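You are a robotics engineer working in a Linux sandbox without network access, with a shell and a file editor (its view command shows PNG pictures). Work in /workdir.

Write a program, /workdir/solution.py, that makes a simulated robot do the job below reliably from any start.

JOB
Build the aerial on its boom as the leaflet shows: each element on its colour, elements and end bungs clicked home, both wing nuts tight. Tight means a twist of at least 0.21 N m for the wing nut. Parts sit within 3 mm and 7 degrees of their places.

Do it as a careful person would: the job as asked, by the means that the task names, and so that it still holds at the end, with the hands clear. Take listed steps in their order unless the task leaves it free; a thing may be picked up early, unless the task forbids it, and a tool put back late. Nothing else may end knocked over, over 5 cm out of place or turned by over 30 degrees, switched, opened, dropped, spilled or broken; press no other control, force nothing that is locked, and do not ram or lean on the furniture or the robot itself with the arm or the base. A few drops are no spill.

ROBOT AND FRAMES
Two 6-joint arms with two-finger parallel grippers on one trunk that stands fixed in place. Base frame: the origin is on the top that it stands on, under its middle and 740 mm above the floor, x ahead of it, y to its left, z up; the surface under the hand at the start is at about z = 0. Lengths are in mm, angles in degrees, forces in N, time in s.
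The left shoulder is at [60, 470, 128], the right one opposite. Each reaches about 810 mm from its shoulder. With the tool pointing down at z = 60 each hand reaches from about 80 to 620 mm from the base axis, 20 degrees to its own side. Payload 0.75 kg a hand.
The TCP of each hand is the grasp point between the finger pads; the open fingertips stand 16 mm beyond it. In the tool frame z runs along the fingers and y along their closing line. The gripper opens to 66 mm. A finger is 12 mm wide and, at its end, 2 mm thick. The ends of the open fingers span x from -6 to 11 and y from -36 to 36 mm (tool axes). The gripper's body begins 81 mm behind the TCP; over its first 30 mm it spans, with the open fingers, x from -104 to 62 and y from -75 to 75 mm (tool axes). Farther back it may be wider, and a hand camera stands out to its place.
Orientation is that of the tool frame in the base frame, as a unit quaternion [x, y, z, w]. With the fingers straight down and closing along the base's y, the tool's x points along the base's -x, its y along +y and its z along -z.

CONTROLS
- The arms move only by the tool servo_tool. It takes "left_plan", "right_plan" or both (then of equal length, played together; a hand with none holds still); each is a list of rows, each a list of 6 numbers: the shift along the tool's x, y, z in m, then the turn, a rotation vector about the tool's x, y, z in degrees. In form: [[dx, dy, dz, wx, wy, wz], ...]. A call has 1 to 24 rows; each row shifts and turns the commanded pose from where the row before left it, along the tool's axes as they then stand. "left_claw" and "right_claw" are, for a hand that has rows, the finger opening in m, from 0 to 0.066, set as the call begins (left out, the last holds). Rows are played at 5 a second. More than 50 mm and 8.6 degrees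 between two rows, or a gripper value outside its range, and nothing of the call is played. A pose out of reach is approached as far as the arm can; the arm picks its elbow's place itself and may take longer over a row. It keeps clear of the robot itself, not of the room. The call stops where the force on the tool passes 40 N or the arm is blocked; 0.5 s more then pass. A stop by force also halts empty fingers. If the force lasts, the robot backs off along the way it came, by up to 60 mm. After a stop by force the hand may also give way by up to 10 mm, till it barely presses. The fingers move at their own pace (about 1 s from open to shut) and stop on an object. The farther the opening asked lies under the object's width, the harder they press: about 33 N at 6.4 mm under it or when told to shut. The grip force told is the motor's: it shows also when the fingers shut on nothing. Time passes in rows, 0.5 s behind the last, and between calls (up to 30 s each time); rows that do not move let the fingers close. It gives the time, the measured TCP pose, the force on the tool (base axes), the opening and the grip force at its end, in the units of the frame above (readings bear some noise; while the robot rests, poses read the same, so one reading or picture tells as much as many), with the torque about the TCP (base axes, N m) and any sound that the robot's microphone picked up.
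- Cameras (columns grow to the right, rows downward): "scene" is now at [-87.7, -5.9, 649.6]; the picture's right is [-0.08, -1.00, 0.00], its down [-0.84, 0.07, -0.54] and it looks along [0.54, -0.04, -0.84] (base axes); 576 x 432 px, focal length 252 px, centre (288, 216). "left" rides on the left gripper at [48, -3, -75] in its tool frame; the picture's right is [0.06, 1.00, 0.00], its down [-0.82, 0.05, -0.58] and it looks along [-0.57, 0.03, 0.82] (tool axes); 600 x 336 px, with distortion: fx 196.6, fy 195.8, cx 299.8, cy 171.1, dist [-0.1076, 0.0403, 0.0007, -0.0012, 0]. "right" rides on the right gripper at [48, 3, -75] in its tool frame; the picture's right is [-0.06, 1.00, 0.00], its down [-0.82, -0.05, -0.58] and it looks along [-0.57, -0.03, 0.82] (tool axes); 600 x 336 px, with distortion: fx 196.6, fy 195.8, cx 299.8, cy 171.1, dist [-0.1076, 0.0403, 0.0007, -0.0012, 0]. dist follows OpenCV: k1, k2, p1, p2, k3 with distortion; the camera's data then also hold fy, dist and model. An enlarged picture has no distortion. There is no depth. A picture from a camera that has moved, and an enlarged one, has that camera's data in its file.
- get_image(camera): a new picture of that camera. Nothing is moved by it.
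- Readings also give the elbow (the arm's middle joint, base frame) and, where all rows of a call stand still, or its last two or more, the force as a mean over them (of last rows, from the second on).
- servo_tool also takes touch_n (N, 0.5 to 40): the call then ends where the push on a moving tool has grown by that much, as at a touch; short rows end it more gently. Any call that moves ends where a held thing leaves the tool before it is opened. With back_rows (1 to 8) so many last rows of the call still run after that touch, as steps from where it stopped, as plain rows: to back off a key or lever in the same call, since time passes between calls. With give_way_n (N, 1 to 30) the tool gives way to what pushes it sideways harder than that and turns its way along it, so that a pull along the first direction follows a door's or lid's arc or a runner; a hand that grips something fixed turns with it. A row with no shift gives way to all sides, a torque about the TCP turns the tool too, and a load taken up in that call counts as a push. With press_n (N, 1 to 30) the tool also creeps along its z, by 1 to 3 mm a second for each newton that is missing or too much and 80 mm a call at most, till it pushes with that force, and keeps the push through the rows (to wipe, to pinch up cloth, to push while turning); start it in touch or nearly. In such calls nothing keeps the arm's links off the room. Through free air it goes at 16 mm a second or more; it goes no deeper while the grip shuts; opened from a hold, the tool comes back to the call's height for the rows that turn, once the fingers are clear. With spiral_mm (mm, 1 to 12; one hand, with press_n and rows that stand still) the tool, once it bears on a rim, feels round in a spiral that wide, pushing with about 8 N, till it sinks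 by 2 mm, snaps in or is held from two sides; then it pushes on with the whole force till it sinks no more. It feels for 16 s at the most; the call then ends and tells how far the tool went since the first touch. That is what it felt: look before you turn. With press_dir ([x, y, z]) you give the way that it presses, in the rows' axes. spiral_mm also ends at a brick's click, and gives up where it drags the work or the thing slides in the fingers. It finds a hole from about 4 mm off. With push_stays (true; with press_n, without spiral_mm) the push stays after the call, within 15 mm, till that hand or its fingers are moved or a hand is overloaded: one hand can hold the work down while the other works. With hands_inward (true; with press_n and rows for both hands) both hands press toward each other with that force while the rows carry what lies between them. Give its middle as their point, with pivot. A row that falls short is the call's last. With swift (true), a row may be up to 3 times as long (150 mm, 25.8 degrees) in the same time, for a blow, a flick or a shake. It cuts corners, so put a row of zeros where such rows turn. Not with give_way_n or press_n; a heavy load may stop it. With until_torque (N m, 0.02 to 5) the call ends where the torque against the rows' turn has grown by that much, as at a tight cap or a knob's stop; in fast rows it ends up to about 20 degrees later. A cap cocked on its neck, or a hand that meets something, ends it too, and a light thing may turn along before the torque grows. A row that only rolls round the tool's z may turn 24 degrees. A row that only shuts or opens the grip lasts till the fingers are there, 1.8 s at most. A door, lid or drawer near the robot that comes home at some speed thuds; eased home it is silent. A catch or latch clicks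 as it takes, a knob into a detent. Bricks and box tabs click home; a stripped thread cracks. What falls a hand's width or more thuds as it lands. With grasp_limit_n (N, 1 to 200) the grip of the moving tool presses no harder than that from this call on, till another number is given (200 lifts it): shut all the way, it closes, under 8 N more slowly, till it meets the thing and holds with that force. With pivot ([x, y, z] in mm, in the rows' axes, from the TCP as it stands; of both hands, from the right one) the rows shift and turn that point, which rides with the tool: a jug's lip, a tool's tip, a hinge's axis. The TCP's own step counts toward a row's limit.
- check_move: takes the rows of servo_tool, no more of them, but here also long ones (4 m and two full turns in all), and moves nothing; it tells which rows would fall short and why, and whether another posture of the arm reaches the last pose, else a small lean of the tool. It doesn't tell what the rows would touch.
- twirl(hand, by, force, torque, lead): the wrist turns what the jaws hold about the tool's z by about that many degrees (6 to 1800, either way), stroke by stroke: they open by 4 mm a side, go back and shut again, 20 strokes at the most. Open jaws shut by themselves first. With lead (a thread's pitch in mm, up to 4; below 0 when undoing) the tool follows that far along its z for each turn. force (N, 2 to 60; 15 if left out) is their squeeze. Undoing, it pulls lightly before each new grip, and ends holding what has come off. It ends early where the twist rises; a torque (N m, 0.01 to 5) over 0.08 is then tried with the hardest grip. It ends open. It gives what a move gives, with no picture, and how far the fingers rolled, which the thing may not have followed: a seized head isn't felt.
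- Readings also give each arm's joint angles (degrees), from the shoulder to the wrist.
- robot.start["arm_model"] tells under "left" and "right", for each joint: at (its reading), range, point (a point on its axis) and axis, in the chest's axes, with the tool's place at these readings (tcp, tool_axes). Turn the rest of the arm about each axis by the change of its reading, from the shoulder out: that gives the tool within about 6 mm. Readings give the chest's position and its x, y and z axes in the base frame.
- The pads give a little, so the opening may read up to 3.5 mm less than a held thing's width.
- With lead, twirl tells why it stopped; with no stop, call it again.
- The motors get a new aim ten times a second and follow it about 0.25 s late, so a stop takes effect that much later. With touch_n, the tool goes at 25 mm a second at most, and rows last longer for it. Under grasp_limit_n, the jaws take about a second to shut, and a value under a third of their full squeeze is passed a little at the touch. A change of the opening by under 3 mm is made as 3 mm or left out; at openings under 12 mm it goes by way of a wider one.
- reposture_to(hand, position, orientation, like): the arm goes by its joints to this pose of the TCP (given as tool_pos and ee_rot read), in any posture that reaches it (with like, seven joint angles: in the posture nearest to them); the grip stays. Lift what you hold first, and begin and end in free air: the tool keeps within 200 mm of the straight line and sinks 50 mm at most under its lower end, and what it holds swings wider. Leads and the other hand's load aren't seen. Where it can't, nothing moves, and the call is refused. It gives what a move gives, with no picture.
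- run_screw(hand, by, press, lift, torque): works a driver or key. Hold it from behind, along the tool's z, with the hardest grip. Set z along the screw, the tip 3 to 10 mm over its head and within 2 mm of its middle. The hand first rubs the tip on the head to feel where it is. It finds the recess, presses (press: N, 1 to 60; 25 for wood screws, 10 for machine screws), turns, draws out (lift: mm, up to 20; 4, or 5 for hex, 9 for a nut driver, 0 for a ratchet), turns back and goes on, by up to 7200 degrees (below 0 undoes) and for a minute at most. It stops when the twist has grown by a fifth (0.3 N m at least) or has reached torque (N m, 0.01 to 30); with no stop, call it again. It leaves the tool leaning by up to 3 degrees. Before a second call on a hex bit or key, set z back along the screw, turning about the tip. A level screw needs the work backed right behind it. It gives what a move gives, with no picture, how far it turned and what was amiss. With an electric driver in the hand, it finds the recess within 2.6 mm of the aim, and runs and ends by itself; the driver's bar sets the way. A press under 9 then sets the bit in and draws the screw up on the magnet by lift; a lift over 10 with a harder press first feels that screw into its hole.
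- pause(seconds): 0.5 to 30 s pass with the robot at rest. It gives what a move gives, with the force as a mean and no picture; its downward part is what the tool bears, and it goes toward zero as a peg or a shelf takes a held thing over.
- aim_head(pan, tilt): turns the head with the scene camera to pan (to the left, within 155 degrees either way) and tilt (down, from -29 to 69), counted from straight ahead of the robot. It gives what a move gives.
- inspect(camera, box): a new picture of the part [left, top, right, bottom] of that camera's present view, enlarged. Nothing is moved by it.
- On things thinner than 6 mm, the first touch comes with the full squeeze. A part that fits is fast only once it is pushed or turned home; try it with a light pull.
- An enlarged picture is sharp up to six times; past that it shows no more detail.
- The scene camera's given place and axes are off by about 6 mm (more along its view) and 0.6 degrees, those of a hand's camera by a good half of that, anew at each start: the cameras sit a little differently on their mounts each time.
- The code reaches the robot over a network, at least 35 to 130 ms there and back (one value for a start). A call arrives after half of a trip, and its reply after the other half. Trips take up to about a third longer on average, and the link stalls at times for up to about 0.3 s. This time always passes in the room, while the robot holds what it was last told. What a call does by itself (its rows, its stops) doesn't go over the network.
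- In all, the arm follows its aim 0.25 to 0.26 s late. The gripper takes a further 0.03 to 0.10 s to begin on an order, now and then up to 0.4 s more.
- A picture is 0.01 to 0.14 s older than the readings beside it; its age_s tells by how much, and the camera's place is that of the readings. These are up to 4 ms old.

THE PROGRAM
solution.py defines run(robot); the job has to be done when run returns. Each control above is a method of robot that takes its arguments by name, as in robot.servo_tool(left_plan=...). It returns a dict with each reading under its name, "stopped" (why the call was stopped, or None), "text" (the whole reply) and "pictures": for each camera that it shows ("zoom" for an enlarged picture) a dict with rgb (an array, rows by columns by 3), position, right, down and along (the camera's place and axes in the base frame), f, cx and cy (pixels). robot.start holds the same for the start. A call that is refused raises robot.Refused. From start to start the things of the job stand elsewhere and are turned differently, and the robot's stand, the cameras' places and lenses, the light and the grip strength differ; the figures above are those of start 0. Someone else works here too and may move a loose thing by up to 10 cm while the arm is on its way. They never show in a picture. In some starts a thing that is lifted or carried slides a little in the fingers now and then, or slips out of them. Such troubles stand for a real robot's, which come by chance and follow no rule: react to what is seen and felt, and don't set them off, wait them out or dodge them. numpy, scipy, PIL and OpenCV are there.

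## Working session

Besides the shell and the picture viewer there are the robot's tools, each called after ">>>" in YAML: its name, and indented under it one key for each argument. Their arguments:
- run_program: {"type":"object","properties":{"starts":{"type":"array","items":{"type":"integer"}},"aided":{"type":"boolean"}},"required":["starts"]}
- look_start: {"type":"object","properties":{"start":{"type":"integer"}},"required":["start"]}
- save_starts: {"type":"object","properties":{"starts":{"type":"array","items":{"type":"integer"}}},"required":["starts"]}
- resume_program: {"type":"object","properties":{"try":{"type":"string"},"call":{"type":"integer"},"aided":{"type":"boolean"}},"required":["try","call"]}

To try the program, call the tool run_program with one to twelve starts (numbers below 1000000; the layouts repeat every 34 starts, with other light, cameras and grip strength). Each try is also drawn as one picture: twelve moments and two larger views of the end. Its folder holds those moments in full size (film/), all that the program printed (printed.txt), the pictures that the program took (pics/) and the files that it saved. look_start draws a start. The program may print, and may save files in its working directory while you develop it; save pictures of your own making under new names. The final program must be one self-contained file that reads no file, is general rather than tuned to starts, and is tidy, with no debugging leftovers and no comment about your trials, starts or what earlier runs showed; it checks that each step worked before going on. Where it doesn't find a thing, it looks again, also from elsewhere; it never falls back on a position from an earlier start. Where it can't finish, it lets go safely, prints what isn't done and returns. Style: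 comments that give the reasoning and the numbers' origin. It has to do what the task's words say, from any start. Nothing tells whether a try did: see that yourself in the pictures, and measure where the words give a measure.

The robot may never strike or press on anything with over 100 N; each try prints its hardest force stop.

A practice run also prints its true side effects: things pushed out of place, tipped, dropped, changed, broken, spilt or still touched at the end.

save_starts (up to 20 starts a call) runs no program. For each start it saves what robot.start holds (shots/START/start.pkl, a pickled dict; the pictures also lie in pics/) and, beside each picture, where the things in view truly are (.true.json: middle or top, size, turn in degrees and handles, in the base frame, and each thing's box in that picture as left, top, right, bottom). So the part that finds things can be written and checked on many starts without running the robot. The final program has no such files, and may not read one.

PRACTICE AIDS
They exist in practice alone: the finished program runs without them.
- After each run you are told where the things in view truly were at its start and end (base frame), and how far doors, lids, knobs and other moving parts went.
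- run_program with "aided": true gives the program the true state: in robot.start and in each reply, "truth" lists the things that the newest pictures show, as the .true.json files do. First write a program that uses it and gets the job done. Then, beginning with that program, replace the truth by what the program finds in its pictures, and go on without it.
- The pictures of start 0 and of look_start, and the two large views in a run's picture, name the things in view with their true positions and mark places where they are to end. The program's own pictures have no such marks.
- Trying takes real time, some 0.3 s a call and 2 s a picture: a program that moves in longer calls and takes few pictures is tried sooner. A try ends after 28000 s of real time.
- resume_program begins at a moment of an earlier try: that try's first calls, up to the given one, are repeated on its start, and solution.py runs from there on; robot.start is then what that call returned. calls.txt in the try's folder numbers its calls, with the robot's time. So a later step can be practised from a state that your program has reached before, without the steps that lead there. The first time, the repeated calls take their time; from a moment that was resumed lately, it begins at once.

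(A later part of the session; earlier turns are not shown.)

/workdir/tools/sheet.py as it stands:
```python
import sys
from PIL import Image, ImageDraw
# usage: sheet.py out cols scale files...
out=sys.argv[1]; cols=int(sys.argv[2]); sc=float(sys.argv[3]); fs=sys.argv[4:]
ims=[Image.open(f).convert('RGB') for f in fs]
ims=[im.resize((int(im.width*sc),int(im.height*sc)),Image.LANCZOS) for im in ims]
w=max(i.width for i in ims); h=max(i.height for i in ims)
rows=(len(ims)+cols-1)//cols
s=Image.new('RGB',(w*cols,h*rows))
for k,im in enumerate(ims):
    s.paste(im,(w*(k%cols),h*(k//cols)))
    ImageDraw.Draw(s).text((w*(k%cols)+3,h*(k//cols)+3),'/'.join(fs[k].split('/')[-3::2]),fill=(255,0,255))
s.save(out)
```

View /tmp/a.png

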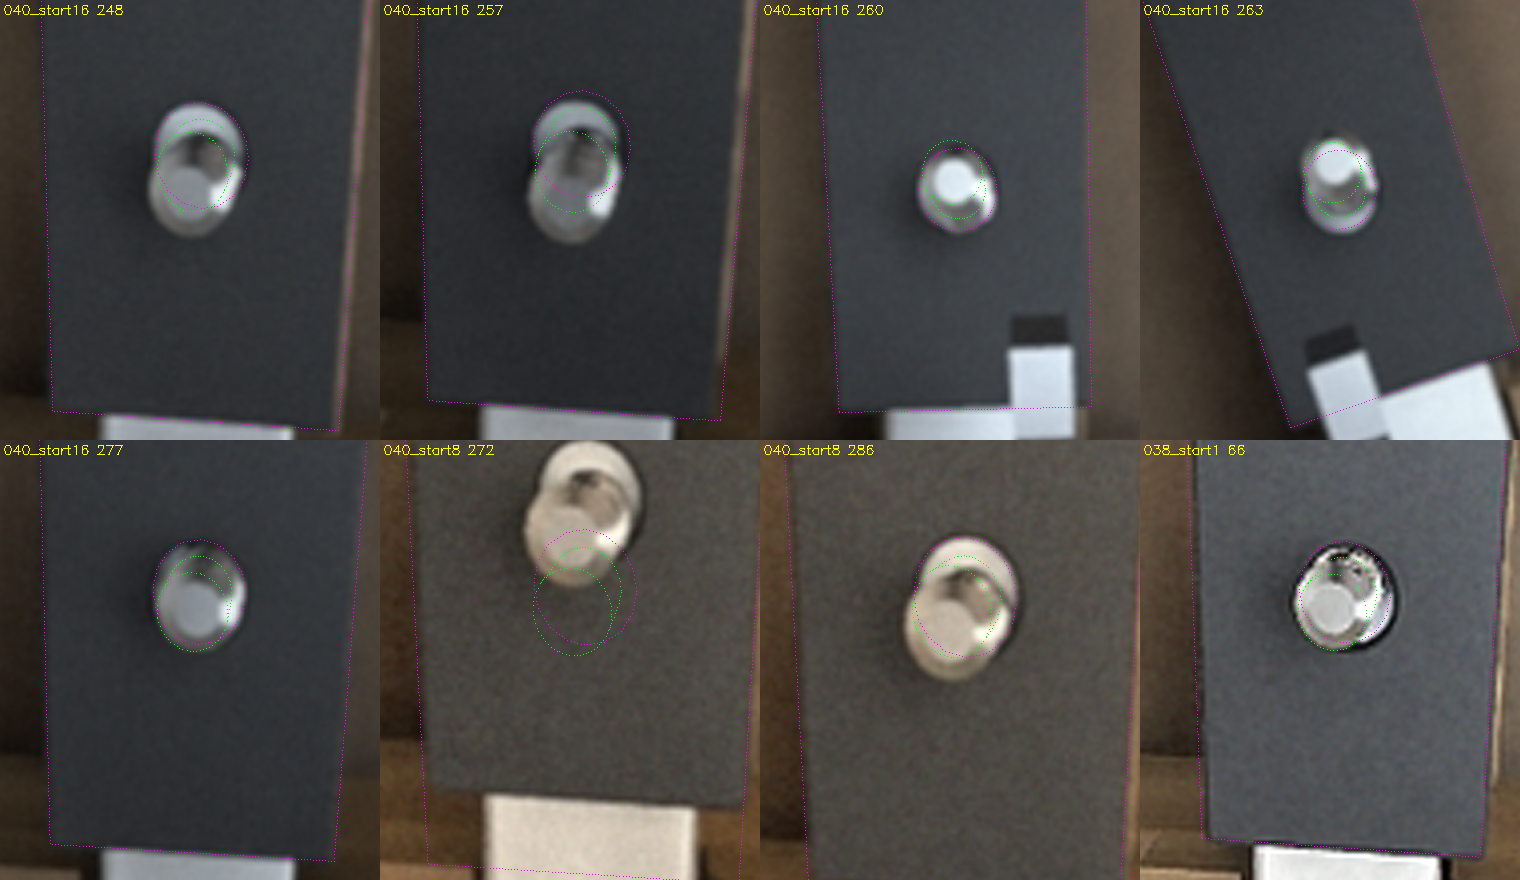

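```bash
cd /workdir; for s in 040_start16 040_start19 040_start8 039_start19 039_start16; do echo == $s; awk '/^MOVE/{name=$3" "$4; on=($3~/dipole|block|cover|reflector/ || $4~/nut/) && $NF=="mount"} on && /aerial|boom|peck|push|^MOVE/{print substr($0,1,120)}' runs/$s/printed.txt | grep -v "aerial" | awk '/^MOVE/{n=0} n++<9' ; done 2>&1 | head -210
```

```text
== 040_start16
MOVE 648 dipole left 0 mount [154. 275.   9.] mount
[v163]  boom 0.91 [1.3  0.18 0.42] [-0.03  0.07 -0.07]
  peck [0. 0.] [-0.23  0.58 34.15 -0.02 -0.15  0.01] past entry 3.8 [-1.4  3.   0. ]
   push [ 0.38 -0.71 34.47 -0.26 -0.24  0.01] [-1.3   2.46 -0.9 ]
  peck [0.  1.2] [ 0.17 -0.01 33.96 -0.42 -0.25  0.02] past entry 4.0 [ 2.2 -3.5  0.5]
  push [-0.76  0.07 -0.92  0.06  0.08  0.08] [ 0.38 -0.55  4.93]
[v165]  boom 0.8 [-0.25 -0.66 -0.16] [ 0.17 -0.18  0.02]
MOVE 701 block left 0 mount [455. 221.   8.] mount
[v171]  boom 0.85 [-0.21 -0.31 -0.45] [-0.61  0.66  0.1 ]
  peck [0. 0.] [ 0.86 -0.15 25.3   0.14 -0.01  0.02] past entry 8.7 [ 0.4 -0.6  0.9]
  push [-0.37 -0.5   0.41 -0.09 -0.03 -0.15] [ 0.79 -1.45 12.82]
[v173]  boom 0.54 [ 0.65 -0.66 -0.24] [-0.08 -0.07  0.07]
MOVE 767 cover left 0 mount [199. -79.  12.] mount
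[v184]  boom 0.5 [-0.03 -0.74 -0.11] [-0.06 -0.38  0.05]
  peck [0. 0.] [ 1.06 -0.66  8.13 -0.17 -0.06  0.14] past entry 6.9 [-1.4  2.2 -0.5]
  push [ 0.45 -0.41  0.14 -0.05  0.05  0.04] [ 3.1  -2.98 11.86]
[v186]  boom 0.42 [ 0.49 -0.57 -0.21] [ 0.53  0.73 -0.19]
MOVE 811 reflector left 0 mount [477. 357.  42.] mount
[v192]  boom 0.89 [-2.   -0.28 -0.92] [ 0.26  1.12 -0.09]
  peck [0. 0.] [-0.51  0.84  8.2   0.11  0.19  0.1 ] past entry 6.8 [-2.5  2.4 -1.4]
  push [ 1.   -0.99 -0.79  0.01 -0.16  0.01] [ 1.39 -1.33  9.48]
[v194]  boom 0.69 [1.12 0.65 1.43] [-0.14  0.28  0.2 ]
MOVE 874 first nut left 0 mount [199. -79.  10.] mount
[v205]  boom 0.87 [ 1.78 -0.1  -0.49] [ 0.59 -0.12  0.02]
  peck [0. 0.] [ 0.02  0.16  4.22 -0.16 -0.06 -0.15] past entry 2.3 [ 1.  -0.1 -0.6]
   push [ 0.33  0.04  1.51 -0.32 -0.27  0.63] [-0.95  1.11 -1.52]
  push [ 0.02  0.54  0.81 -0.21 -0.22  0.27] [ 2.01 -2.44  6.54]
[v207]  boom 0.8 [-0.62 -0.11 -0.26] [ 0.15 -0.24  0.04]
MOVE 1239 second nut left 0 mount [111. -80.   9.] mount
[v248]  boom 0.7 [ 0.97  0.93 -1.68] [0.1  0.03 0.18]
  peck [0. 0.] [ 0.78 -2.63  6.54 -0.77 -0.56 -0.01] past entry -0.0 [-3.1  0.   0.7]
   push [ 0.28 -1.95  3.53 -0.45 -0.38 -0.01] [-2.42  1.56  6.23]
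  peck [0.  1.2] [-0.14 -0.48  3.41 -0.07  0.04 -0.01] past entry 3.1 [-3.2  2.   7.8]
   push [ 0.06 -0.87  3.12 -0.38 -0.14 -0.01] [-1.54  1.17  5.91]
  peck [-1.04  0.6 ] [ 1.5  -0.43  5.7  -0.43 -0.7  -0.01] past entry 0.8 [ 0.1 -0.4  0.4]
   push [ 0.31  0.34  3.31 -0.53 -0.3   0.32] [0.79 0.04 1.68]
  peck [-1.04 -0.6 ] [ 0.6   0.25  4.21 -0.13 -0.36 -0.01] past entry 2.3 [-1.   0.5 11.9]
MOVE 1336 second nut left 0 mount [466. 288.  11.] mount
[v257]  boom 0.79 [-2.8   0.84  1.1 ] [-0.04 -0.07 -0.06]
  peck [0. 0.] [ 1.   -1.16  6.16 -0.57 -0.26 -0.02] past entry 0.3 [ 0.  -0.2  7.4]
   push [ 1.02 -3.33  3.98 -1.27 -0.86 -0.01] [ 1.02 -0.95  5.11]
  peck [0.  1.2] [ 1.18 -1.05  5.74 -0.48 -0.5  -0.18] past entry 0.8 [-0.7 -0.1  0.1]
   push [ 0.49 -0.47  1.54 -0.4  -0.42  0.16] [-1.29  1.36 -0.68]
[v260]  boom 0.55 [-1.68  0.21 -1.65] [ 0.17 -0.11 -0.07]
  peck [0. 0.] [ 0.91 -1.71  6.73 -0.53 -0.46 -0.08] past entry -0.2 [-2.4  2.   7.4]
   push [ 0.62 -0.33  0.21 -0.28 -0.52  0.1 ] [-2.8   2.4   7.22]
MOVE 1448 second nut left 5 mount [230. 221.  10.] mount
[v277]  boom 0.33 [ 0.11  0.39 -1.75] [0.08 0.01 0.07]
  peck [0. 0.] [-0.3   0.35  1.86  0.15  0.16  0.15] past entry 4.6 [-0.4  0.9  7.7]
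  push [-0.09  0.36  1.65 -0.08 -0.09  0.16] [-1.45  1.11 14.89]
[v279]  boom 0.92 [ 0.35 -0.24 -0.34] [-0.32  0.07  0.42]
== 040_start19
MOVE 765 dipole right 0 mount [262.  10.  11.] mount
[v193]  boom 0.86 [ 1.12  0.03 -0.96] [-0.03  0.73  0.12]
  peck [0. 0.] [ 1.35  0.78 37.45  0.3  -0.41  0.04] past entry 0.5 [0.6 0.3 0.1]
   push [-0.21 -0.51 25.94  0.39 -0.16 -0.12] [3.34 3.33 0.18]
  push [-0.   -0.94 -0.14 -0.08  0.02 -0.05] [1.64 1.26 7.57]
[v195]  boom 0.83 [ 1.01 -0.23 -0.98] [-0.16  0.27  0.17]
MOVE 809 block right 0 mount [ 256. -203.    8.] mount
[v201]  boom 0.49 [-0.35 -0.14 -1.19] [0.2  0.86 0.32]
  peck [0. 0.] [ 0.53 -0.52 30.97  0.2  -0.27  0.17] past entry 3.0 [-0.3 -0.1 -0.9]
   push [ 0.1   0.05 29.07  0.21 -0.17 -0.74] [-0.38 -1.18 -0.7 ]
  push [ 0.25  0.07  0.66  0.11 -0.14 -0.22] [ 2.44  1.94 13.52]
[v203]  boom 0.52 [ 3.19  0.08 -0.92] [-0.3   0.03  0.44]
MOVE 881 cover right 0 mount [261.  68.  13.] mount
[v215]  boom 0.8 [-0.46  0.6  -2.2 ] [-0.12  0.88  0.3 ]
  peck [0. 0.] [-0.25 -0.07  6.55  0.12  0.24 -0.09] past entry 8.4 [ 0.6 -0.1  2.9]
  push [ 2.19  1.38  6.15  0.82 -0.66 -0.07] [-0.67 -0.7   4.67]
[v218]  boom 0.58 [-2.42  1.36 -1.24] [-0.05  0.65  0.45]
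  peck [0. 0.] [-0.14  0.05  9.99  0.19 -0.06 -0.24] past entry 5.0 [1.9 2.9 1.6]
[v221]  boom 0.5 [-0.2   1.54  0.56] [0.06 0.68 0.18]
  peck [0.  2.6] [ 1.26  1.28 13.77  0.37 -0.46  0.09] past entry 1.2 [ 1.5  1.3 10.5]
  peck [-1.3   2.25] [ 0.17  0.81 13.78  0.48 -0.35  0.1 ] past entry 1.2 [1.7 3.6 8.6]
MOVE 995 cover right 0 mount [260.  71.  12.] mount
[v230]  boom 0.82 [-0.27  0.92 -0.79] [ 0.01 -0.2   0.3 ]
  peck [0. 0.] [-1.26 -1.06  9.27 -0.12  0.09 -0.26] past entry 5.7 [-1.6 -2.1 -1.3]
  push [ 0.95  0.98  0.33  0.3  -0.14 -0.2 ] [1.37 1.54 9.28]
[v232]  boom 0.38 [-0.97  1.71 -0.01] [-0.18  0.24 -0.43]
MOVE 1040 reflector left 0 mount [346. 312.  42.] mount
[v238]  boom 0.54 [-0.8   0.56 -0.78] [-0.1   0.46 -0.22]
  peck [0. 0.] [ 0.25 -0.73  8.73 -0.14 -0.2   0.03] past entry 6.3 [ 3.2 -5.6  1.3]
  push [-0.2   0.45 -0.78  0.09  0.04 -0.02] [ 1.69 -2.52  0.54]
[v240]  boom 0.68 [-0.21  0.37 -0.1 ] [-0.65  0.37 -0.04]
MOVE 1124 first nut right 0 mount [ 230. -321.   10.] mount
[v256]  boom 0.49 [ 1.33  1.66 -0.4 ] [0.04 0.3  0.12]
  peck [0. 0.] [ 1.59  0.13  2.94  0.15 -0.25 -0.24] past entry 3.6 [-1.7 -1.4  0.3]
   push [ 1.14  0.23 -0.28  0.27 -0.13 -0.22] [1.07 1.8  7.33]
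  push [ 1.14  0.23 -0.38  0.38 -0.24 -0.21] [-0.69 -0.94  7.68]
[v258]  boom 0.5 [-0.62  2.2   1.24] [0.14 0.88 0.22]
MOVE 1352 second nut left 0 mount [ 141. -109.   12.] mount
[v281]  boom 0.8 [7.15 0.29 0.36] [ 0.05 -0.11 -0.45]
  peck [0. 0.] [ 0.53 -0.56  5.49 -0.25 -0.32 -0.02] past entry 1.0 [-1.1  0.9  0.5]
   push [ 0.4  -1.67  3.91 -0.66 -0.57 -0.11] [ 0.61 -1.19  0.18]
  peck [0.  1.2] [ 1.   -0.14  4.5  -0.24 -0.32 -0.19] past entry 2.0 [-0.2 -0.7  6.7]
   push [ 0.69 -1.15  3.51 -0.58 -0.48  0.21] [-0.79  1.32 -0.63]
  peck [-1.04  0.6 ] [-0.65 -0.65  4.17 -0.42  0.    0.29] past entry 2.3 [-1.7  1.7 -1.2]
   push [-0.16 -1.38  3.42 -0.42 -0.49  0.05] [-0.88  1.24 -0.42]
  peck [-1.04 -0.6 ] [-0.56 -1.56  1.96 -0.35 -0.08  0.05] past entry 4.5 [ 0.9 -1.9  3. ]
MOVE 1428 second nut left 0 mount [470. 189.  10.] mount
[v291]  boom 0.82 [ 6.59 -0.23  0.47] [ 0.05 -0.05 -0.18]
  peck [0. 0.] [-1.54 -0.52  0.31 -0.1   0.4   0.07] past entry 6.2 [-0.1  1.2 -0.3]
[v294]  boom 0.85 [6.6  0.16 0.04] [0.03 0.08 0.21]
  peck [0. 0.] [ 0.63 -1.35  1.52 -0.29 -0.19 -0.08] past entry 5.0 [ 1.2 -1.4  3.2]
  push [-0.9   0.47 -2.28  0.01  0.02 -0.1 ] [0.65 0.   6.3 ]
== 040_start8
MOVE 757 dipole left 0 mount [275. 445.   9.] mount
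[v194]  boom 0.89 [ 0.4  -0.55 -0.55] [-0.02  0.26  0.02]
  peck [0. 0.] [-0.09 -2.02 38.86 -0.4  -0.13 -0.02] past entry -0.9 [-1.1  1.  12.1]
  peck [0.  1.2] [-0.01 -0.19 32.88  0.18  0.11 -0.05] past entry 5.1 [ 1.  -1.3  0.7]
  push [-0.21  0.45  0.65  0.06  0.1   0.07] [-2.26  3.84  6.66]
[v196]  boom 0.85 [-0.19 -0.27  0.37] [-0.16  0.23  0.03]
MOVE 808 block right 0 mount [ 409. -236.    8.] mount
[v202]  boom 0.84 [-1.04 -0.27 -0.78] [-0.03  0.03  0.01]
  peck [0. 0.] [-0.02  0.46 21.74 -0.14  0.05 -0.1 ] past entry 12.3 [ 0.4  1.6 -1.3]
  push [ 1.45  0.93  0.71  0.43 -0.36  0.11] [3.67 7.87 6.32]
[v204]  boom 0.89 [-1.02  0.36 -0.63] [-0.1   0.36 -0.02]
MOVE 879 cover left 0 mount [ 110. -111.   12.] mount
[v215]  boom 0.89 [ 0.26  0.45 -0.22] [-0.52  0.4   0.02]
  peck [0. 0.] [ 0.42 -0.25  9.23 -0.19  0.1  -0.07] past entry 5.8 [-1.   1.  -0.9]
  push [ 0.63  1.24  0.87 -0.09 -0.11  0.21] [-0.43  2.35  7.65]
[v217]  boom 0.69 [ 0.37 -0.04  0.29] [-0.5   0.7   0.06]
MOVE 922 reflector left 0 mount [ 14. 195.  42.] mount
[v223]  boom 0.87 [-2.52  0.13 -0.61] [ 0.06  0.05 -0.05]
  peck [0. 0.] [-0.04 -0.85 12.64 -0.4  -0.17 -0.01] past entry 2.4 [-0.1  0.7  2.1]
   push [ 0.43 -0.85  8.55 -0.18 -0.17  0.07] [-0.01 -0.81  0.29]
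  push [-0.17  0.77 -2.06  0.04 -0.03  0.  ] [ 0.44 -1.57  1.39]
[v225]  boom 0.71 [ 0.1   0.05 -0.38] [-0.32  0.31 -0.01]
MOVE 1054 first nut left 0 mount [ 109. -110.   11.] mount
[v246]  boom 0.82 [1.32 0.23 0.86] [-0.44  0.21  0.05]
  peck [0. 0.] [-0.01 -0.93 -0.16 -0.05  0.07 -0.26] past entry 6.7 [ 0.2 -0.4  0.9]
  push [ 0.08 -0.53 -0.86 -0.05  0.06 -0.03] [ 0.03 -1.16  8.31]
[v248]  boom 0.92 [ 0.69 -0.56  0.58] [-0.18  0.47  0.03]
MOVE 1286 second nut left 0 mount [ 112. -109.   11.] mount
[v272]  boom 0.66 [-4.55  1.1  -0.96] [ 0.06 -0.02 -0.24]
  peck [0. 0.] [ 1.21 -0.89  4.55 -0.15 -0.3   0.07] past entry 2.0 [-0.7  1.2  4.2]
   push [-0.18 -1.83  2.28 -0.82 -0.6   0.04] [ 0.58 -1.56  2.06]
MOVE 1361 second nut left 0 mount [139. 250.  11.] mount
[v286]  boom 0.79 [ 4.86  0.65 -1.06] [ 0.05 -0.04 -0.32]
  peck [0. 0.] [ 0.67 -2.15  2.84 -0.49 -0.21  0.04] past entry 3.7 [ 1.4 -1.2  7.4]
   push [ 0.65 -2.14  2.83 -0.65 -0.21 -0.29] [-0.45 -1.02  3.52]
  peck [0.  1.2] [-0.07  0.48  4.38 -0.42 -0.3   0.52] past entry 2.1 [-0.3 -0.3  1.8]
   push [-0.4  -0.41  2.23 -0.07  0.03 -0.29] [-2.23  2.    0.45]
== 039_start19
MOVE 757 dipole right 0 mount [261.  10.  10.] mount
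[v205]  boom 0.9 [ 1.05  1.14 -0.63] [-0.04  0.59  0.13]
  peck [0. 0.] [-0.44 -0.68 31.9   0.13  0.31  0.13] past entry 6.1 [-0.3 -0.7 -1.2]
  push [-0.68 -0.7  -0.45 -0.33  0.16  0.  ] [-3.04 -3.63  3.19]
[v207]  boom 0.84 [ 0.42  0.24 -0.94] [-0.24  0.25  0.28]
MOVE 799 block right 0 mount [ 257. -203.    8.] mount
[v213]  boom 0.77 [ 0.06 -0.01 -1.34] [ 0.02 -0.09  0.19]
  peck [0. 0.] [-0.21 -0.66 28.27 -0.05 -0.13 -0.01] past entry 5.7 [ 1.8  1.2 -0.4]
  push [-0.46 -0.5   0.25  0.04 -0.02  0.25] [-2.34 -2.72  6.02]
[v215]  boom 0.85 [-0.41  0.49 -0.99] [-0.21 -0.14  0.32]
MOVE 863 cover right 0 mount [260.  70.  12.] mount
[v226]  boom 0.75 [-0.09 -0.03 -0.87] [-0.04 -0.36  0.35]
  peck [0. 0.] [ 0.01  1.72 11.77  0.45 -0.1  -0.09] past entry 3.2 [-0.5  0.3  0.1]
   push [-1.03 -0.37  6.32  0.05 -0.18  0.03] [2.29 2.09 0.5 ]
  push [-0.33 -0.75  0.61  0.05 -0.17  0.06] [-0.32  0.12  4.87]
[v228]  boom 0.79 [-0.03  0.3  -0.81] [-0.14 -0.09  0.17]
MOVE 908 reflector left 0 mount [291. 239.  42.] mount
[v234]  boom 0.86 [-0.43 -0.18 -0.35] [ 0.14  0.15 -0.02]
  peck [0. 0.] [-0.04 -0.42 10.29  0.   -0.08  0.  ] past entry 4.7 [ 3.3 -3.3  2.8]
  push [-0.47  0.11 -1.93  0.12  0.15 -0.07] [ 1.57 -3.12  4.77]
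[v236]  boom 0.7 [-0.86 -0.34 -0.1 ] [-0.37  0.04  0.01]
MOVE 965 reflector left 0 mount [262.  68.  40.] mount
[v245]  boom 0.58 [ 0.89 -0.19 -0.18] [ 0.08  0.52 -0.08]
  peck [0. 0.] [ 0.53  0.02  7.41 -0.06  0.14 -0.48] past entry 7.6 [ 2.4 -2.7  0.6]
  push [ 0.21  0.61 -1.16  0.16  0.01  0.26] [ 2.83 -2.86  9.12]
[v247]  boom 0.71 [-0.87 -0.35 -0.42] [-0.62  0.24  0.16]
MOVE 1027 reflector left 0 mount [261.  71.  40.] mount
[v256]  boom 0.57 [ 0.84  0.26 -0.12] [ 0.07  0.53 -0.1 ]
  peck [0. 0.] [-0.76  0.24  8.09 -0.1   0.13  0.11] past entry 6.9 [ 0.8 -0.7 -1.6]
  push [-0.58  0.13 -1.58  0.02 -0.1   0.04] [ 0.88 -0.33  2.57]
[v258]  boom 0.72 [0.76 0.54 0.89] [-0.34  0.33  0.07]
MOVE 1083 reflector left 0 mount [261.  69.  41.] mount
[v267]  boom 0.56 [-0.42  0.14 -0.19] [ 0.01  0.46 -0.14]
  peck [0. 0.] [-0.36 -0.25  6.15  0.11  0.32 -0.03] past entry 8.8 [ 0.   1.2 -0.5]
  push [ 0.42  0.74 -1.71  0.23  0.09  0.03] [ 2.16 -2.34  9.54]
[v269]  boom 0.68 [-0.92  0.09 -0.67] [-0.5   0.24  0.14]
MOVE 1147 first nut right 0 mount [ 231. -320.   10.] mount
[v280]  boom 0.48 [ 1.6   0.6  -0.85] [ 0.36  0.18 -0.48]
  peck [0. 0.] [ 1.18  0.41  2.35  0.24 -0.43  0.06] past entry 4.2 [-0.7 -1.3 -1.1]
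[v281]  push [ 0.45  0.29  0.42  0.24 -0.09 -0.04] [0.51 0.65 6.12]
[v282]  boom 0.55 [-0.05  0.51 -1.47] [-0.01  0.35  0.16]
MOVE 1380 second nut left 0 mount [ 141. -110.   12.] mount
== 039_start16
MOVE 637 dipole left 0 mount [154. 275.   9.] mount
[v177]  boom 0.87 [ 1.41 -0.56  0.28] [-0.02  0.18  0.04]
  peck [0. 0.] [ 0.88 -1.21 37.37 -0.58 -0.59  0.04] past entry 0.6 [ 0.5 -1.4  8.4]
   push [ 0.68 -1.31 37.39 -0.83 -0.36  0.04] [-0.39  0.65  2.5 ]
  peck [0.  1.2] [ 0.45 -0.97 30.68 -0.12  0.08  0.05] past entry 7.3 [ 1.4 -1.6  0. ]
  push [ 0.15  0.86 -0.81  0.21  0.08 -0.05] [-0.16  0.12  8.22]
[v179]  boom 0.86 [-0.97 -0.67 -0.31] [0.08 0.02 0.04]
MOVE 684 block left 0 mount [455. 221.   8.] mount
[v185]  boom 0.75 [-0.48 -0.8  -0.55] [-0.56  0.59  0.07]
  peck [0. 0.] [ 0.89  0.6  29.66  0.03 -0.44 -0.12] past entry 4.3 [-1.6  2.3 -1.2]
  push [ 0.22 -0.16  0.61 -0.22 -0.   -0.06] [ 1.24 -1.49 10.09]
[v187]  boom 0.53 [ 0.84 -0.85  0.27] [ 0.49  0.13 -0.11]
MOVE 753 cover left 0 mount [201. -79.  13.] mount
[v198]  boom 0.79 [-0.24 -1.08 -1.7 ] [0.15 0.48 0.07]
  peck [0. 0.] [-0.09  0.17  5.87  0.39  0.06 -0.07] past entry 9.1 [ 0.7 -0.5  0.4]
  push [-0.   -0.24  1.27 -0.29 -0.09  0.18] [ 1.83 -2.48 14.14]
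[v200]  boom 0.5 [ 0.5  -0.85 -0.35] [ 0.01  0.05 -0.02]
MOVE 793 reflector left 0 mount [477. 357.  42.] mount
Trying again: the boom can't be made out
MOVE 830 reflector left 0 mount [255. 144.  39.] mount
Trying again: the boom can't be made out
MOVE 865 reflector left 0 mount [255. 147.  39.] mount
[v220]  boom 0.35 [-1.61 -0.93 -0.56] [-0.07 -0.31 -0.42]
```

```bash
cd /workdir; sed -n 385,432p runs/040_start19/printed.txt | cut -c1-140; python3 tools/sheet.py /tmp/a.png 3 0.85 runs/040_start19/v{239,240,241,256,257,258}.jpg
```

```text
MOVE 1040 reflector left 0 mount [346. 312.  42.] mount
[v234]  spot reflector 0.71 [-0.26  2.18 -1.6   0.3  -0.26 -0.44]
[v235]  spot reflector 0.76 [ 0.18  0.02 -0.35 -0.01  0.17  0.01]
  closed 9.0 10 [ 0.22  0.18  0.2   0.02 -0.18  0.  ]
[v236]  grip reflector 0.69 [ 0.94  0.27 -0.11 -0.09  0.63 -0.02] 9.0
[v237]  grip reflector 0.69 [-0.86  0.49  8.22 -0.42 -0.21 -0.15] 9.0
  aerial 0.58 [-1.16  0.54 -0.7 ] [-0.07  0.4  -0.16]
[v238]  boom 0.54 [-0.8   0.56 -0.78] [-0.1   0.46 -0.22]
  peck [0. 0.] [ 0.25 -0.73  8.73 -0.14 -0.2   0.03] past entry 6.3 [ 3.2 -5.6  1.3]
[v239]  grip reflector 0.68 [ 0.01 -0.03  0.44  0.04  0.29 -0.06] 9.0
  down [-1.   -0.36 -0.31 -0.15  0.15 -0.02] [ 0.   0.5 -1.9]
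  push [-0.2   0.45 -0.78  0.09  0.04 -0.02] [ 1.69 -2.52  0.54]
  aerial 0.5 [-0.64  0.54  0.08] [-0.57  0.34 -0.02]
[v240]  boom 0.68 [-0.21  0.37 -0.1 ] [-0.65  0.37 -0.04]
[v241]  seat reflector 0.73 [-0.46  0.22 -3.43 -0.13 -0.09 -0.16]
STATE 1068 wall 1727 cpu 249 sim 1872
MOVE 1076 first nut right 35 move [ 234. -319.    7.] [ 230. -311.]
[v242]  spot first nut 0.56 [ 0.28 -0.36  2.92  0.9   3.22 -0.16]
[v243]  spot first nut 0.66 [-0.   -0.09 -0.87  0.    0.09 -0.18]
  closed 7.6 8.2 [-0.14 -0.27  0.69  0.19 -0.1  -0.15]
[v244]  grip first nut 0.59 [ 0.54  0.25  1.39  1.3   5.27 -1.08] 7.1
[v245]  grip first nut 0.66 [ 0.   -0.03 -0.3  -0.28 -0.55 -0.54] 7.1
[v246]  spot first nut 0.58 [ -2.22   3.15   2.96   0.63 -12.64  -0.54]
STATE 1093 wall 1760 cpu 256 sim 1913
MOVE 1100 first nut right 10 move [ 228. -317.   10.] [ 230. -320.]
[v247]  spot first nut 0.64 [ 1.69 -1.04 -0.45  0.2  -4.82 -1.39]
[v248]  spot first nut 0.77 [-0.33  0.17 -0.44 -0.76  0.26 -0.12]
  closed 7.1 8.2 [-0.56 -0.06 -0.2  -0.04  0.27  0.  ]
[v249]  grip first nut 0.72 [ 0.76 -0.09 -0.48 -0.53  1.21 -0.2 ] 7.1
[v250]  grip first nut 0.62 [-0.19 -0.01 -0.07 -1.27 -2.04 -0.39] 7.1
[v251]  spot first nut 0.56 [-0.34 -0.84  1.27 -0.18  0.75 -2.66]
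STATE 1117 wall 1792 cpu 261 sim 1952
MOVE 1124 first nut right 0 mount [ 230. -321.   10.] mount
[v252]  spot first nut 0.62 [ 1.08 -0.41  1.62  0.5  -0.25  0.33]
[v253]  spot first nut 0.66 [ 0.   -0.25 -0.    0.14 -0.01 -0.08]
  closed 12.4 13.6 [-0.52  0.1   0.3  -0.14 -0.07 -0.22]
[v254]  grip first nut 0.65 [-0.66 -0.29  0.55  0.67 -0.1  -0.19] 12.4
[v255]  grip first nut 0.66 [-0.03 -0.09 -0.05  0.21  0.06 -0.06] 12.4
  aerial 0.4 [ 0.55  2.14 -0.52] [ 0.03  0.26 -0.45]
[v256]  boom 0.49 [ 1.33  1.66 -0.4 ] [0.04 0.3  0.12]
  peck [0. 0.] [ 1.59  0.13  2.94  0.15 -0.25 -0.24] past entry 3.6 [-1.7 -1.4  0.3]
   push [ 1.14  0.23 -0.28  0.27 -0.13 -0.22] [1.07 1.8  7.33]
[v257]  grip first nut 0.75 [-0.01  0.16 -0.37 -0.46 -0.8  -0.84] 12.4
  push [ 1.14  0.23 -0.38  0.38 -0.24 -0.21] [-0.69 -0.94  7.68]
  aerial 0.4 [-0.62  2.31  1.23] [0.16 0.88 0.27]
[v258]  boom 0.5 [-0.62  2.2   1.24] [0.14 0.88 0.22]
  fork right 0 0
[v259]  nut 0.71 [-68.35   1.14  76.49] yaw -179
```

View /tmp/a.png

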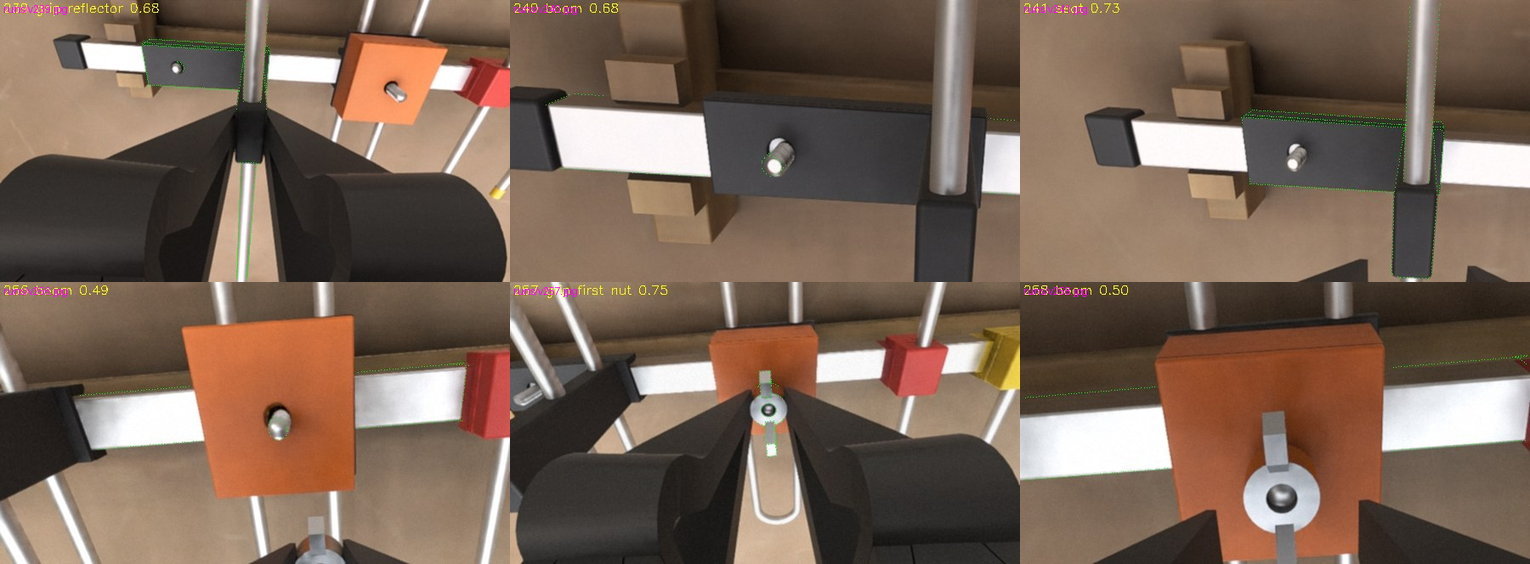

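```bash
cd /workdir; sed -n 431,480p runs/040_start19/printed.txt | cut -c1-140; ls runs/040_start19/pics | wc -l; ls runs/040_start19/pics | tail -3; python3 tools/sheet.py /tmp/a.png 4 0.62 runs/040_start19/v{259..270}.jpg; grep -n "heard\|thud" runs/040_start19/log.txt | cut -c1-60,200-420 | tail -30
```

```text
  fork right 0 0
[v259]  nut 0.71 [-68.35   1.14  76.49] yaw -179
  stroke -128 160.0 False [-1.43  0.58 -3.51 -0.06 -0.02  0.02]
[v260]  nut 0.73 [-68.44   1.43  75.94] yaw -58
  stroke -69 160.0 False [-0.06 -1.21 -2.41 -0.12  0.24 -0.39]
[v261]  nut 0.69 [-70.11   1.3   75.49] yaw -63
  stroke -64 160.0 False [ 0.86 -1.62 -1.05 -0.14  0.08 -0.37]
[v262]  nut 0.68 [-70.32   0.97  74.94] yaw -63
  stroke -64 160.0 False [ 1.66  0.27  0.01  0.3  -0.31 -0.21]
[v263]  nut 0.68 [-73.8    0.72  74.14] yaw -63
  stroke -63 159.0 False [ 1.01 -0.35  1.39  0.11  0.12 -0.01]
[v264]  nut 0.66 [-70.59   0.75  73.93] yaw -63
  stroke -64 159.0 False [ 0.77 -1.54 -0.18 -0.07 -0.02  0.12]
[v265]  nut 0.66 [-70.32   0.74  74.05] yaw -63
  stroke -64 160.0 False [-0.04 -0.57 -1.59 -0.2   0.16  0.28]
[v266]  nut 0.67 [-68.14   0.94  73.99] yaw -60
  stroke -67 159.0 False [ 0.79 -1.23  2.47  0.07 -0.2   0.13]
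[v267]  nut 0.65 [-70.16   0.92  73.47] yaw -62
  stroke -64 160.0 False [-0.54 -0.38 -0.49 -0.29  0.08  0.34]
[v268]  nut 0.63 [-70.71   0.86  72.75] yaw -63
  stroke -64 160.0 False [ 2.2  -0.59  1.49  0.01 -0.12  0.16]
[v269]  nut 0.63 [-70.96   0.56  72.1 ] yaw -63
  stroke -64 160.0 False [ 0.59 -1.45 -0.63 -0.29  0.09  0.38]
[v270]  nut 0.62 [-70.34   0.91  71.85] yaw -62
  stroke -64 94.0 True [ 3.12 -0.61  1.86  0.18 -0.03  0.15]
   twist 99.0 0.23 12.0 [1.44 1.16 2.82] [ 0.54  0.25  1.58  0.06 -0.18  0.28]
   twist 105.0 0.29 12.2 [-1.09 -2.31  0.69] [ 0.71  0.31  1.26  0.35 -0.27  0.23]
   twist 111.0 0.27 12.2 [-1.69 -2.87 -0.3 ] [ 0.04 -0.05  1.58  0.12 -0.13  0.28]
   twist 117.0 0.35 12.2 [-1.08 -2.26  1.63] [ 0.23 -0.05  1.56  0.18  0.03  0.2 ]
   twist 123.0 0.37 12.2 [-0.66 -2.07  3.91] [ 0.28  0.16  1.49  0.06 -0.11  0.31]
   twist 130.0 0.41 12.4 [ 0.29 -0.96  5.94] [-0.09  0.14  1.41  0.3  -0.51  0.45]
   twist 136.0 0.51 12.4 [ 1.75  0.25 11.61] [ 0.16  0.37  1.3  -0.15  0.07  0.36]
[v271]  nut 0.56 [-70.73   0.71  71.68] yaw -49
STATE 1314 wall 2128 cpu 274 sim 2300
MOVE 1322 second nut right 29 move [ 123. -276.    7.] [ 140. -110.]
[v272]  spot second nut 0.65 [-1.96 -0.08  2.23 -0.5   0.45  0.42]
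[v273]  spot second nut 0.67 [-0.7   0.71  0.05  0.21  0.2   0.07]
  closed 7.1 8.2 [ 0.45 -0.3   0.32  0.02  0.17 -0.09]
[v274]  grip second nut 0.76 [-0.25 -0.61  0.99  0.75  0.29  1.1 ] 7.1
[v275]  grip second nut 0.66 [ 0.42 -0.35  0.34  0.32  1.32  1.42] 6.9
[v276]  spot second nut 0.63 [0.8  1.42 3.03 0.42 0.61 0.61]
STATE 1344 wall 2164 cpu 276 sim 2347
MOVE 1352 second nut left 0 mount [ 141. -109.   12.] mount
[v277]  spot second nut 0.65 [ 0.43 -3.85  2.72 -0.54  0.41 -0.13]
[v278]  spot second nut 0.67 [-0.24 -0.24 -0.03 -0.   -0.12 -0.16]
  closed 12.4 13.6 [-0.13 -1.17  0.11 -0.44  0.05 -0.14]
[v279]  grip second nut 0.68 [ 0.17  0.11  0.71 -0.6  -0.54 -0.29] 12.4
[v280]  grip second nut 0.62 [-0.42 -0.08  0.59  0.33 -0.63  0.23] 12.4
  aerial 0.44 [7.15 0.22 0.35] [ 0.05 -0.1  -0.45]
[v281]  boom 0.8 [7.15 0.29 0.36] [ 0.05 -0.11 -0.45]
1596
997_zoom.png
998_zoom.json
998_zoom.png
215:#215 [424] servo_tool {'right_plan': 6, 'left_plan': 6}  377.7 -359.7   48.1] q=[ 17.2   5.3   0.  120.1   4.1  53.3 106.6] F=[ -2.19 -26.34  -1.93] T=[-0.27 -0.06  0.06] w=15.9 g=33 EXTRA {'heard': 'snap'} | heard: snap
302:#302 [549] servo_tool {'left_plan': 6, 'right_plan': 6}  377.3 -230.9   48. ] q=[ 35.8  15.2   0.  105.9   2.9  57.8 125.1] F=[ -4.57 -18.5    3.36] T=[-0.31 -0.1   0.01] w=13.8 g=33 EXTRA {'heard': 'snap'} | heard: snap
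423:#423 [731] servo_tool {'right_plan': 5} t=768 p=[ 371.2  'snap'} | heard: snap
515:#515 [868] servo_tool {'right_plan': 5} t=934 p=[ 371.9  'snap'} | heard: snap
599:#599 [994] servo_tool {'right_plan': 6} t=1076 p=[ 371.1: 'snap'} | heard: snap
665:#665 [1094] servo_tool {'right_plan': 5} t=1188 p=[ 378.p'} | heard: snap
723:#723 [1176] servo_tool {'right_plan': 5} t=1281 p=[ 379.p'} | heard: snap
```

View /tmp/a.png

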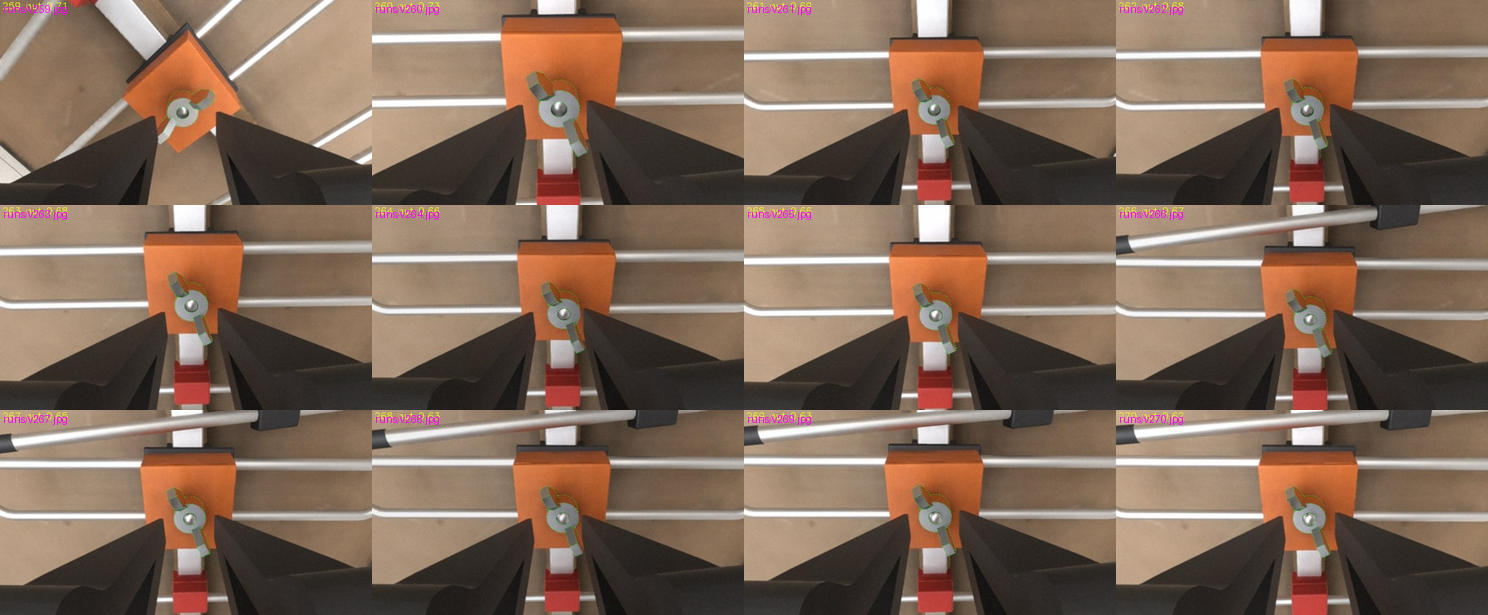

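```bash
cd /workdir; grep -n "until_torque" runs/040_start19/log.txt | cut -c1-20 | tr '\n' ' '; n=$(grep -n "until_torque" runs/040_start19/log.txt | sed -n 7p | cut -d: -f1); sed -n "$((n-14)),$((n+6))p" runs/040_start19/log.txt | cut -c1-330; ls runs/040_start19/film; sed -n "$((n-14)),$((n+6))p" runs/040_start19/calls.txt | cut -c1-200
```

```text
1167:#1167 [1870] se 1168:#1168 [1875] se 1179:#1179 [1890] se 1180:#1180 [1892] se 1191:#1191 [1906] se 1192:#1192 [1908] se 1201:#1201 [1923] se 1202:#1202 [1925] se 1214:#1214 [1941] se 1215:#1215 [1943] se 1224:#1224 [1958] se 1225:#1225 [1961] se 1233:#1233 [1975] se 1234:#1234 [1978] se 1243:#1243 [1992] se 1244:#1244 [1995] se 1254:#1254 [2011] se 1255:#1255 [2014] se 1265:#1265 [2031] se 1266:#1266 [2034] se 1277:#1277 [2051] se 1278:#1278 [2054] se 1287:#1287 [2070] se #1187 [1898] servo_tool {'right_plan': 6} t=2076 p=[376.1 -41.2  98.9] q=[ 52.9  37.4   0.   58.7   1.7  82.5 -63.8] F=[2.6 2.5 1.2] T=[-0.04  0.04  0.01] w=18.9 g=0 | 
#1188 [1899] servo_tool {'right_plan': 4} t=2077 p=[373.8 -43.3  93.1] q=[ 53.   37.4   0.   59.8   1.8  82.1 -64. ] F=[-1.3 -2.2 -1.2] T=[ 0.07 -0.07  0.01] w=18.9 g=0 | 
#1189 [1900] servo_tool {'right_plan': 4} t=2078 p=[376.8 -41.5  96.7] q=[ 53.   37.6   0.   58.7   1.5  82.5 -64. ] F=[1.3 2.1 1.1] T=[-0.05  0.06  0.01] w=18.9 g=0 | 
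#1190 [1900] servo_tool {'right_plan': 4} t=2080 p=[376.  -41.7  93.7] q=[ 53.   37.6   0.   59.3   1.7  81.9 -64. ] F=[1.8 3.1 0.9] T=[-0.05 -0.01 -0.01] w=18.9 g=0 | 
#1191 [1906] servo_tool {'until_torque': 0.12, 'right_plan': 24} t=2085 p=[377.8 -43.7  93.5] q=[ 52.6  37.6   0.   59.4   1.8  82.  127.2] F=[ 0.4 -0.7  1.6] T=[-0.06  0.02  0.04] w=19.1 g=1 | 
#1192 [1908] servo_tool {'until_torque': 0.12, 'right_plan': 5} t=2086 p=[376.8 -43.8  93.4] q=[ 52.7  37.6   0.   59.4   1.7  82.2 159.7] F=[2.  1.  0.7] T=[-0.03  0.08  0.  ] w=19.1 g=0 | 
#1193 [1910] servo_tool {'right_plan': 4} t=2088 p=[376.3 -43.5  95. ] q=[ 52.8  37.6   0.   59.1   1.7  82.5 140.1] F=[-1.4 -2.2 -0.4] T=[ 0.05  0.02 -0.02] w=18.9 g=0 | 
#1194 [1911] servo_tool {'right_plan': 7} t=2090 p=[375.  -42.7 112.1] q=[ 53.   37.5   0.   56.    1.7  86.  139.7] F=[-2.3 -3.3 -2.4] T=[ 0.05 -0.09 -0.02] w=18.9 g=0 | 
#1195 [1911] inspect {'camera': 'right', 'box': [176, 65, 419, 201]} | 
#1196 [1913] servo_tool {'right_claw': 0.019, 'right_plan': 10} t=2093 p=[375.6 -42.5 113.5] q=[ 53.   37.4   0.   55.8   1.5  86.2 -63.5] F=[-1.1 -2.6 -1.1] T=[ 0.08 -0.08 -0.01] w=18.9 g=0 | 
#1197 [1913] servo_tool {'right_plan': 4} t=2094 p=[375.8 -40.6 113.3] q=[ 53.   37.4   0.   55.9   1.7  85.6 -63.8] F=[3.1 3.5 0.5] T=[-0.07  0.01 -0.02] w=18.9 g=0 | 
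#1198 [1914] servo_tool {'right_plan': 7} t=2096 p=[376.3 -41.5  96.4] q=[ 53.   37.5   0.   59.    1.5  82.2 -63.8] F=[ 1.   0.9 -0.4] T=[-0.05  0.02  0.01] w=18.9 g=0 | 
#1199 [1915] servo_tool {'right_plan': 4} t=2097 p=[374.4 -41.6  96. ] q=[ 53.1  37.6   0.   59.    1.6  82.5 -63.7] F=[0.5 0.6 0.1] T=[-0.05  0.11  0.07] w=18.9 g=0 | 
#1200 [1916] servo_tool {'right_plan': 4} t=2099 p=[375.1 -40.8  94.6] q=[ 53.1  37.7   0.   58.9   1.6  82.2 -63.7] F=[-1.2 -1.   0.3] T=[-0.03  0.09  0.01] w=18.9 g=0 | 
#1201 [1923] servo_tool {'until_torque': 0.12, 'right_plan': 24} t=2104 p=[378.4 -42.   94.1] q=[ 52.8  37.7   0.   59.    1.6  81.9 127.3] F=[2.7 0.1 1.7] T=[-0.08  0.07  0.07] w=19.1 g=0 | 
#1202 [1925] servo_tool {'until_torque': 0.12, 'right_plan': 5} t=2106 p=[377.3 -41.   93.9] q=[ 52.9  37.7   0.   59.    1.7  81.8 159.6] F=[0.7 1.7 0.8] T=[-0.09  0.08  0.01] w=19.1 g=1 | 
#1203 [1927] servo_tool {'right_plan': 4} t=2107 p=[375.3 -40.8  92.8] q=[ 53.   37.7   0.   59.2   1.8  81.8 140.1] F=[-2.7 -3.  -0.6] T=[ 0.08 -0.05 -0.01] w=18.9 g=0 | 
#1204 [1928] servo_tool {'right_plan': 7} t=2109 p=[375.7 -40.3 115.8] q=[ 53.   37.6   0.   55.    1.8  86.4 139.9] F=[2.2 3.2 0.2] T=[-0.06 -0.01 -0.01] w=18.9 g=0 | 
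#1205 [1928] inspect {'camera': 'right', 'box': [179, 68, 413, 199]} | 
#1206 [1930] servo_tool {'right_claw': 0.019, 'right_plan': 10} t=2112 p=[375.  -41.  116.4] q=[ 53.1  37.6   0.   55.    1.7  86.8 -63.2] F=[-3.  -4.5 -1.4] T=[ 0.1  -0.05 -0.03] w=18.9 g=0 | 
#1207 [1931] servo_tool {'right_plan': 5} t=2114 p=[376.3 -34.8 114. ] q=[ 53.4  38.3   0.   54.2   1.7  85.9 -63.2] F=[2.1 2.4 1.2] T=[0.04 0.02 0.03] w=18.9 g=0 | 
00_0s.png
01_73s.png
02_153s.png
03_329s.png
04_625s.png
05_863s.png
06_1066s.png
07_1456s.png
08_1994s.png
09_2452s.png
10_2862s.png
11_3210s.png
1187 2075.6 s servo_tool
1188 2076.9 s servo_tool
1189 2078.2 s servo_tool
1190 2079.6 s servo_tool
1191 2084.9 s servo_tool
1192 2086.5 s servo_tool
1193 2087.9 s servo_tool
1194 2089.8 s servo_tool
1195 2089.9 s inspect
1196 2092.8 s servo_tool
1197 2094.1 s servo_tool
1198 2096.1 s servo_tool
1199 2097.4 s servo_tool
1200 2098.8 s servo_tool
1201 2104.2 s servo_tool
1202 2105.7 s servo_tool
1203 2107.1 s servo_tool
1204 2109.0 s servo_tool
1205 2109.1 s inspect
1206 2112.0 s servo_tool
1207 2113.5 s servo_tool
```

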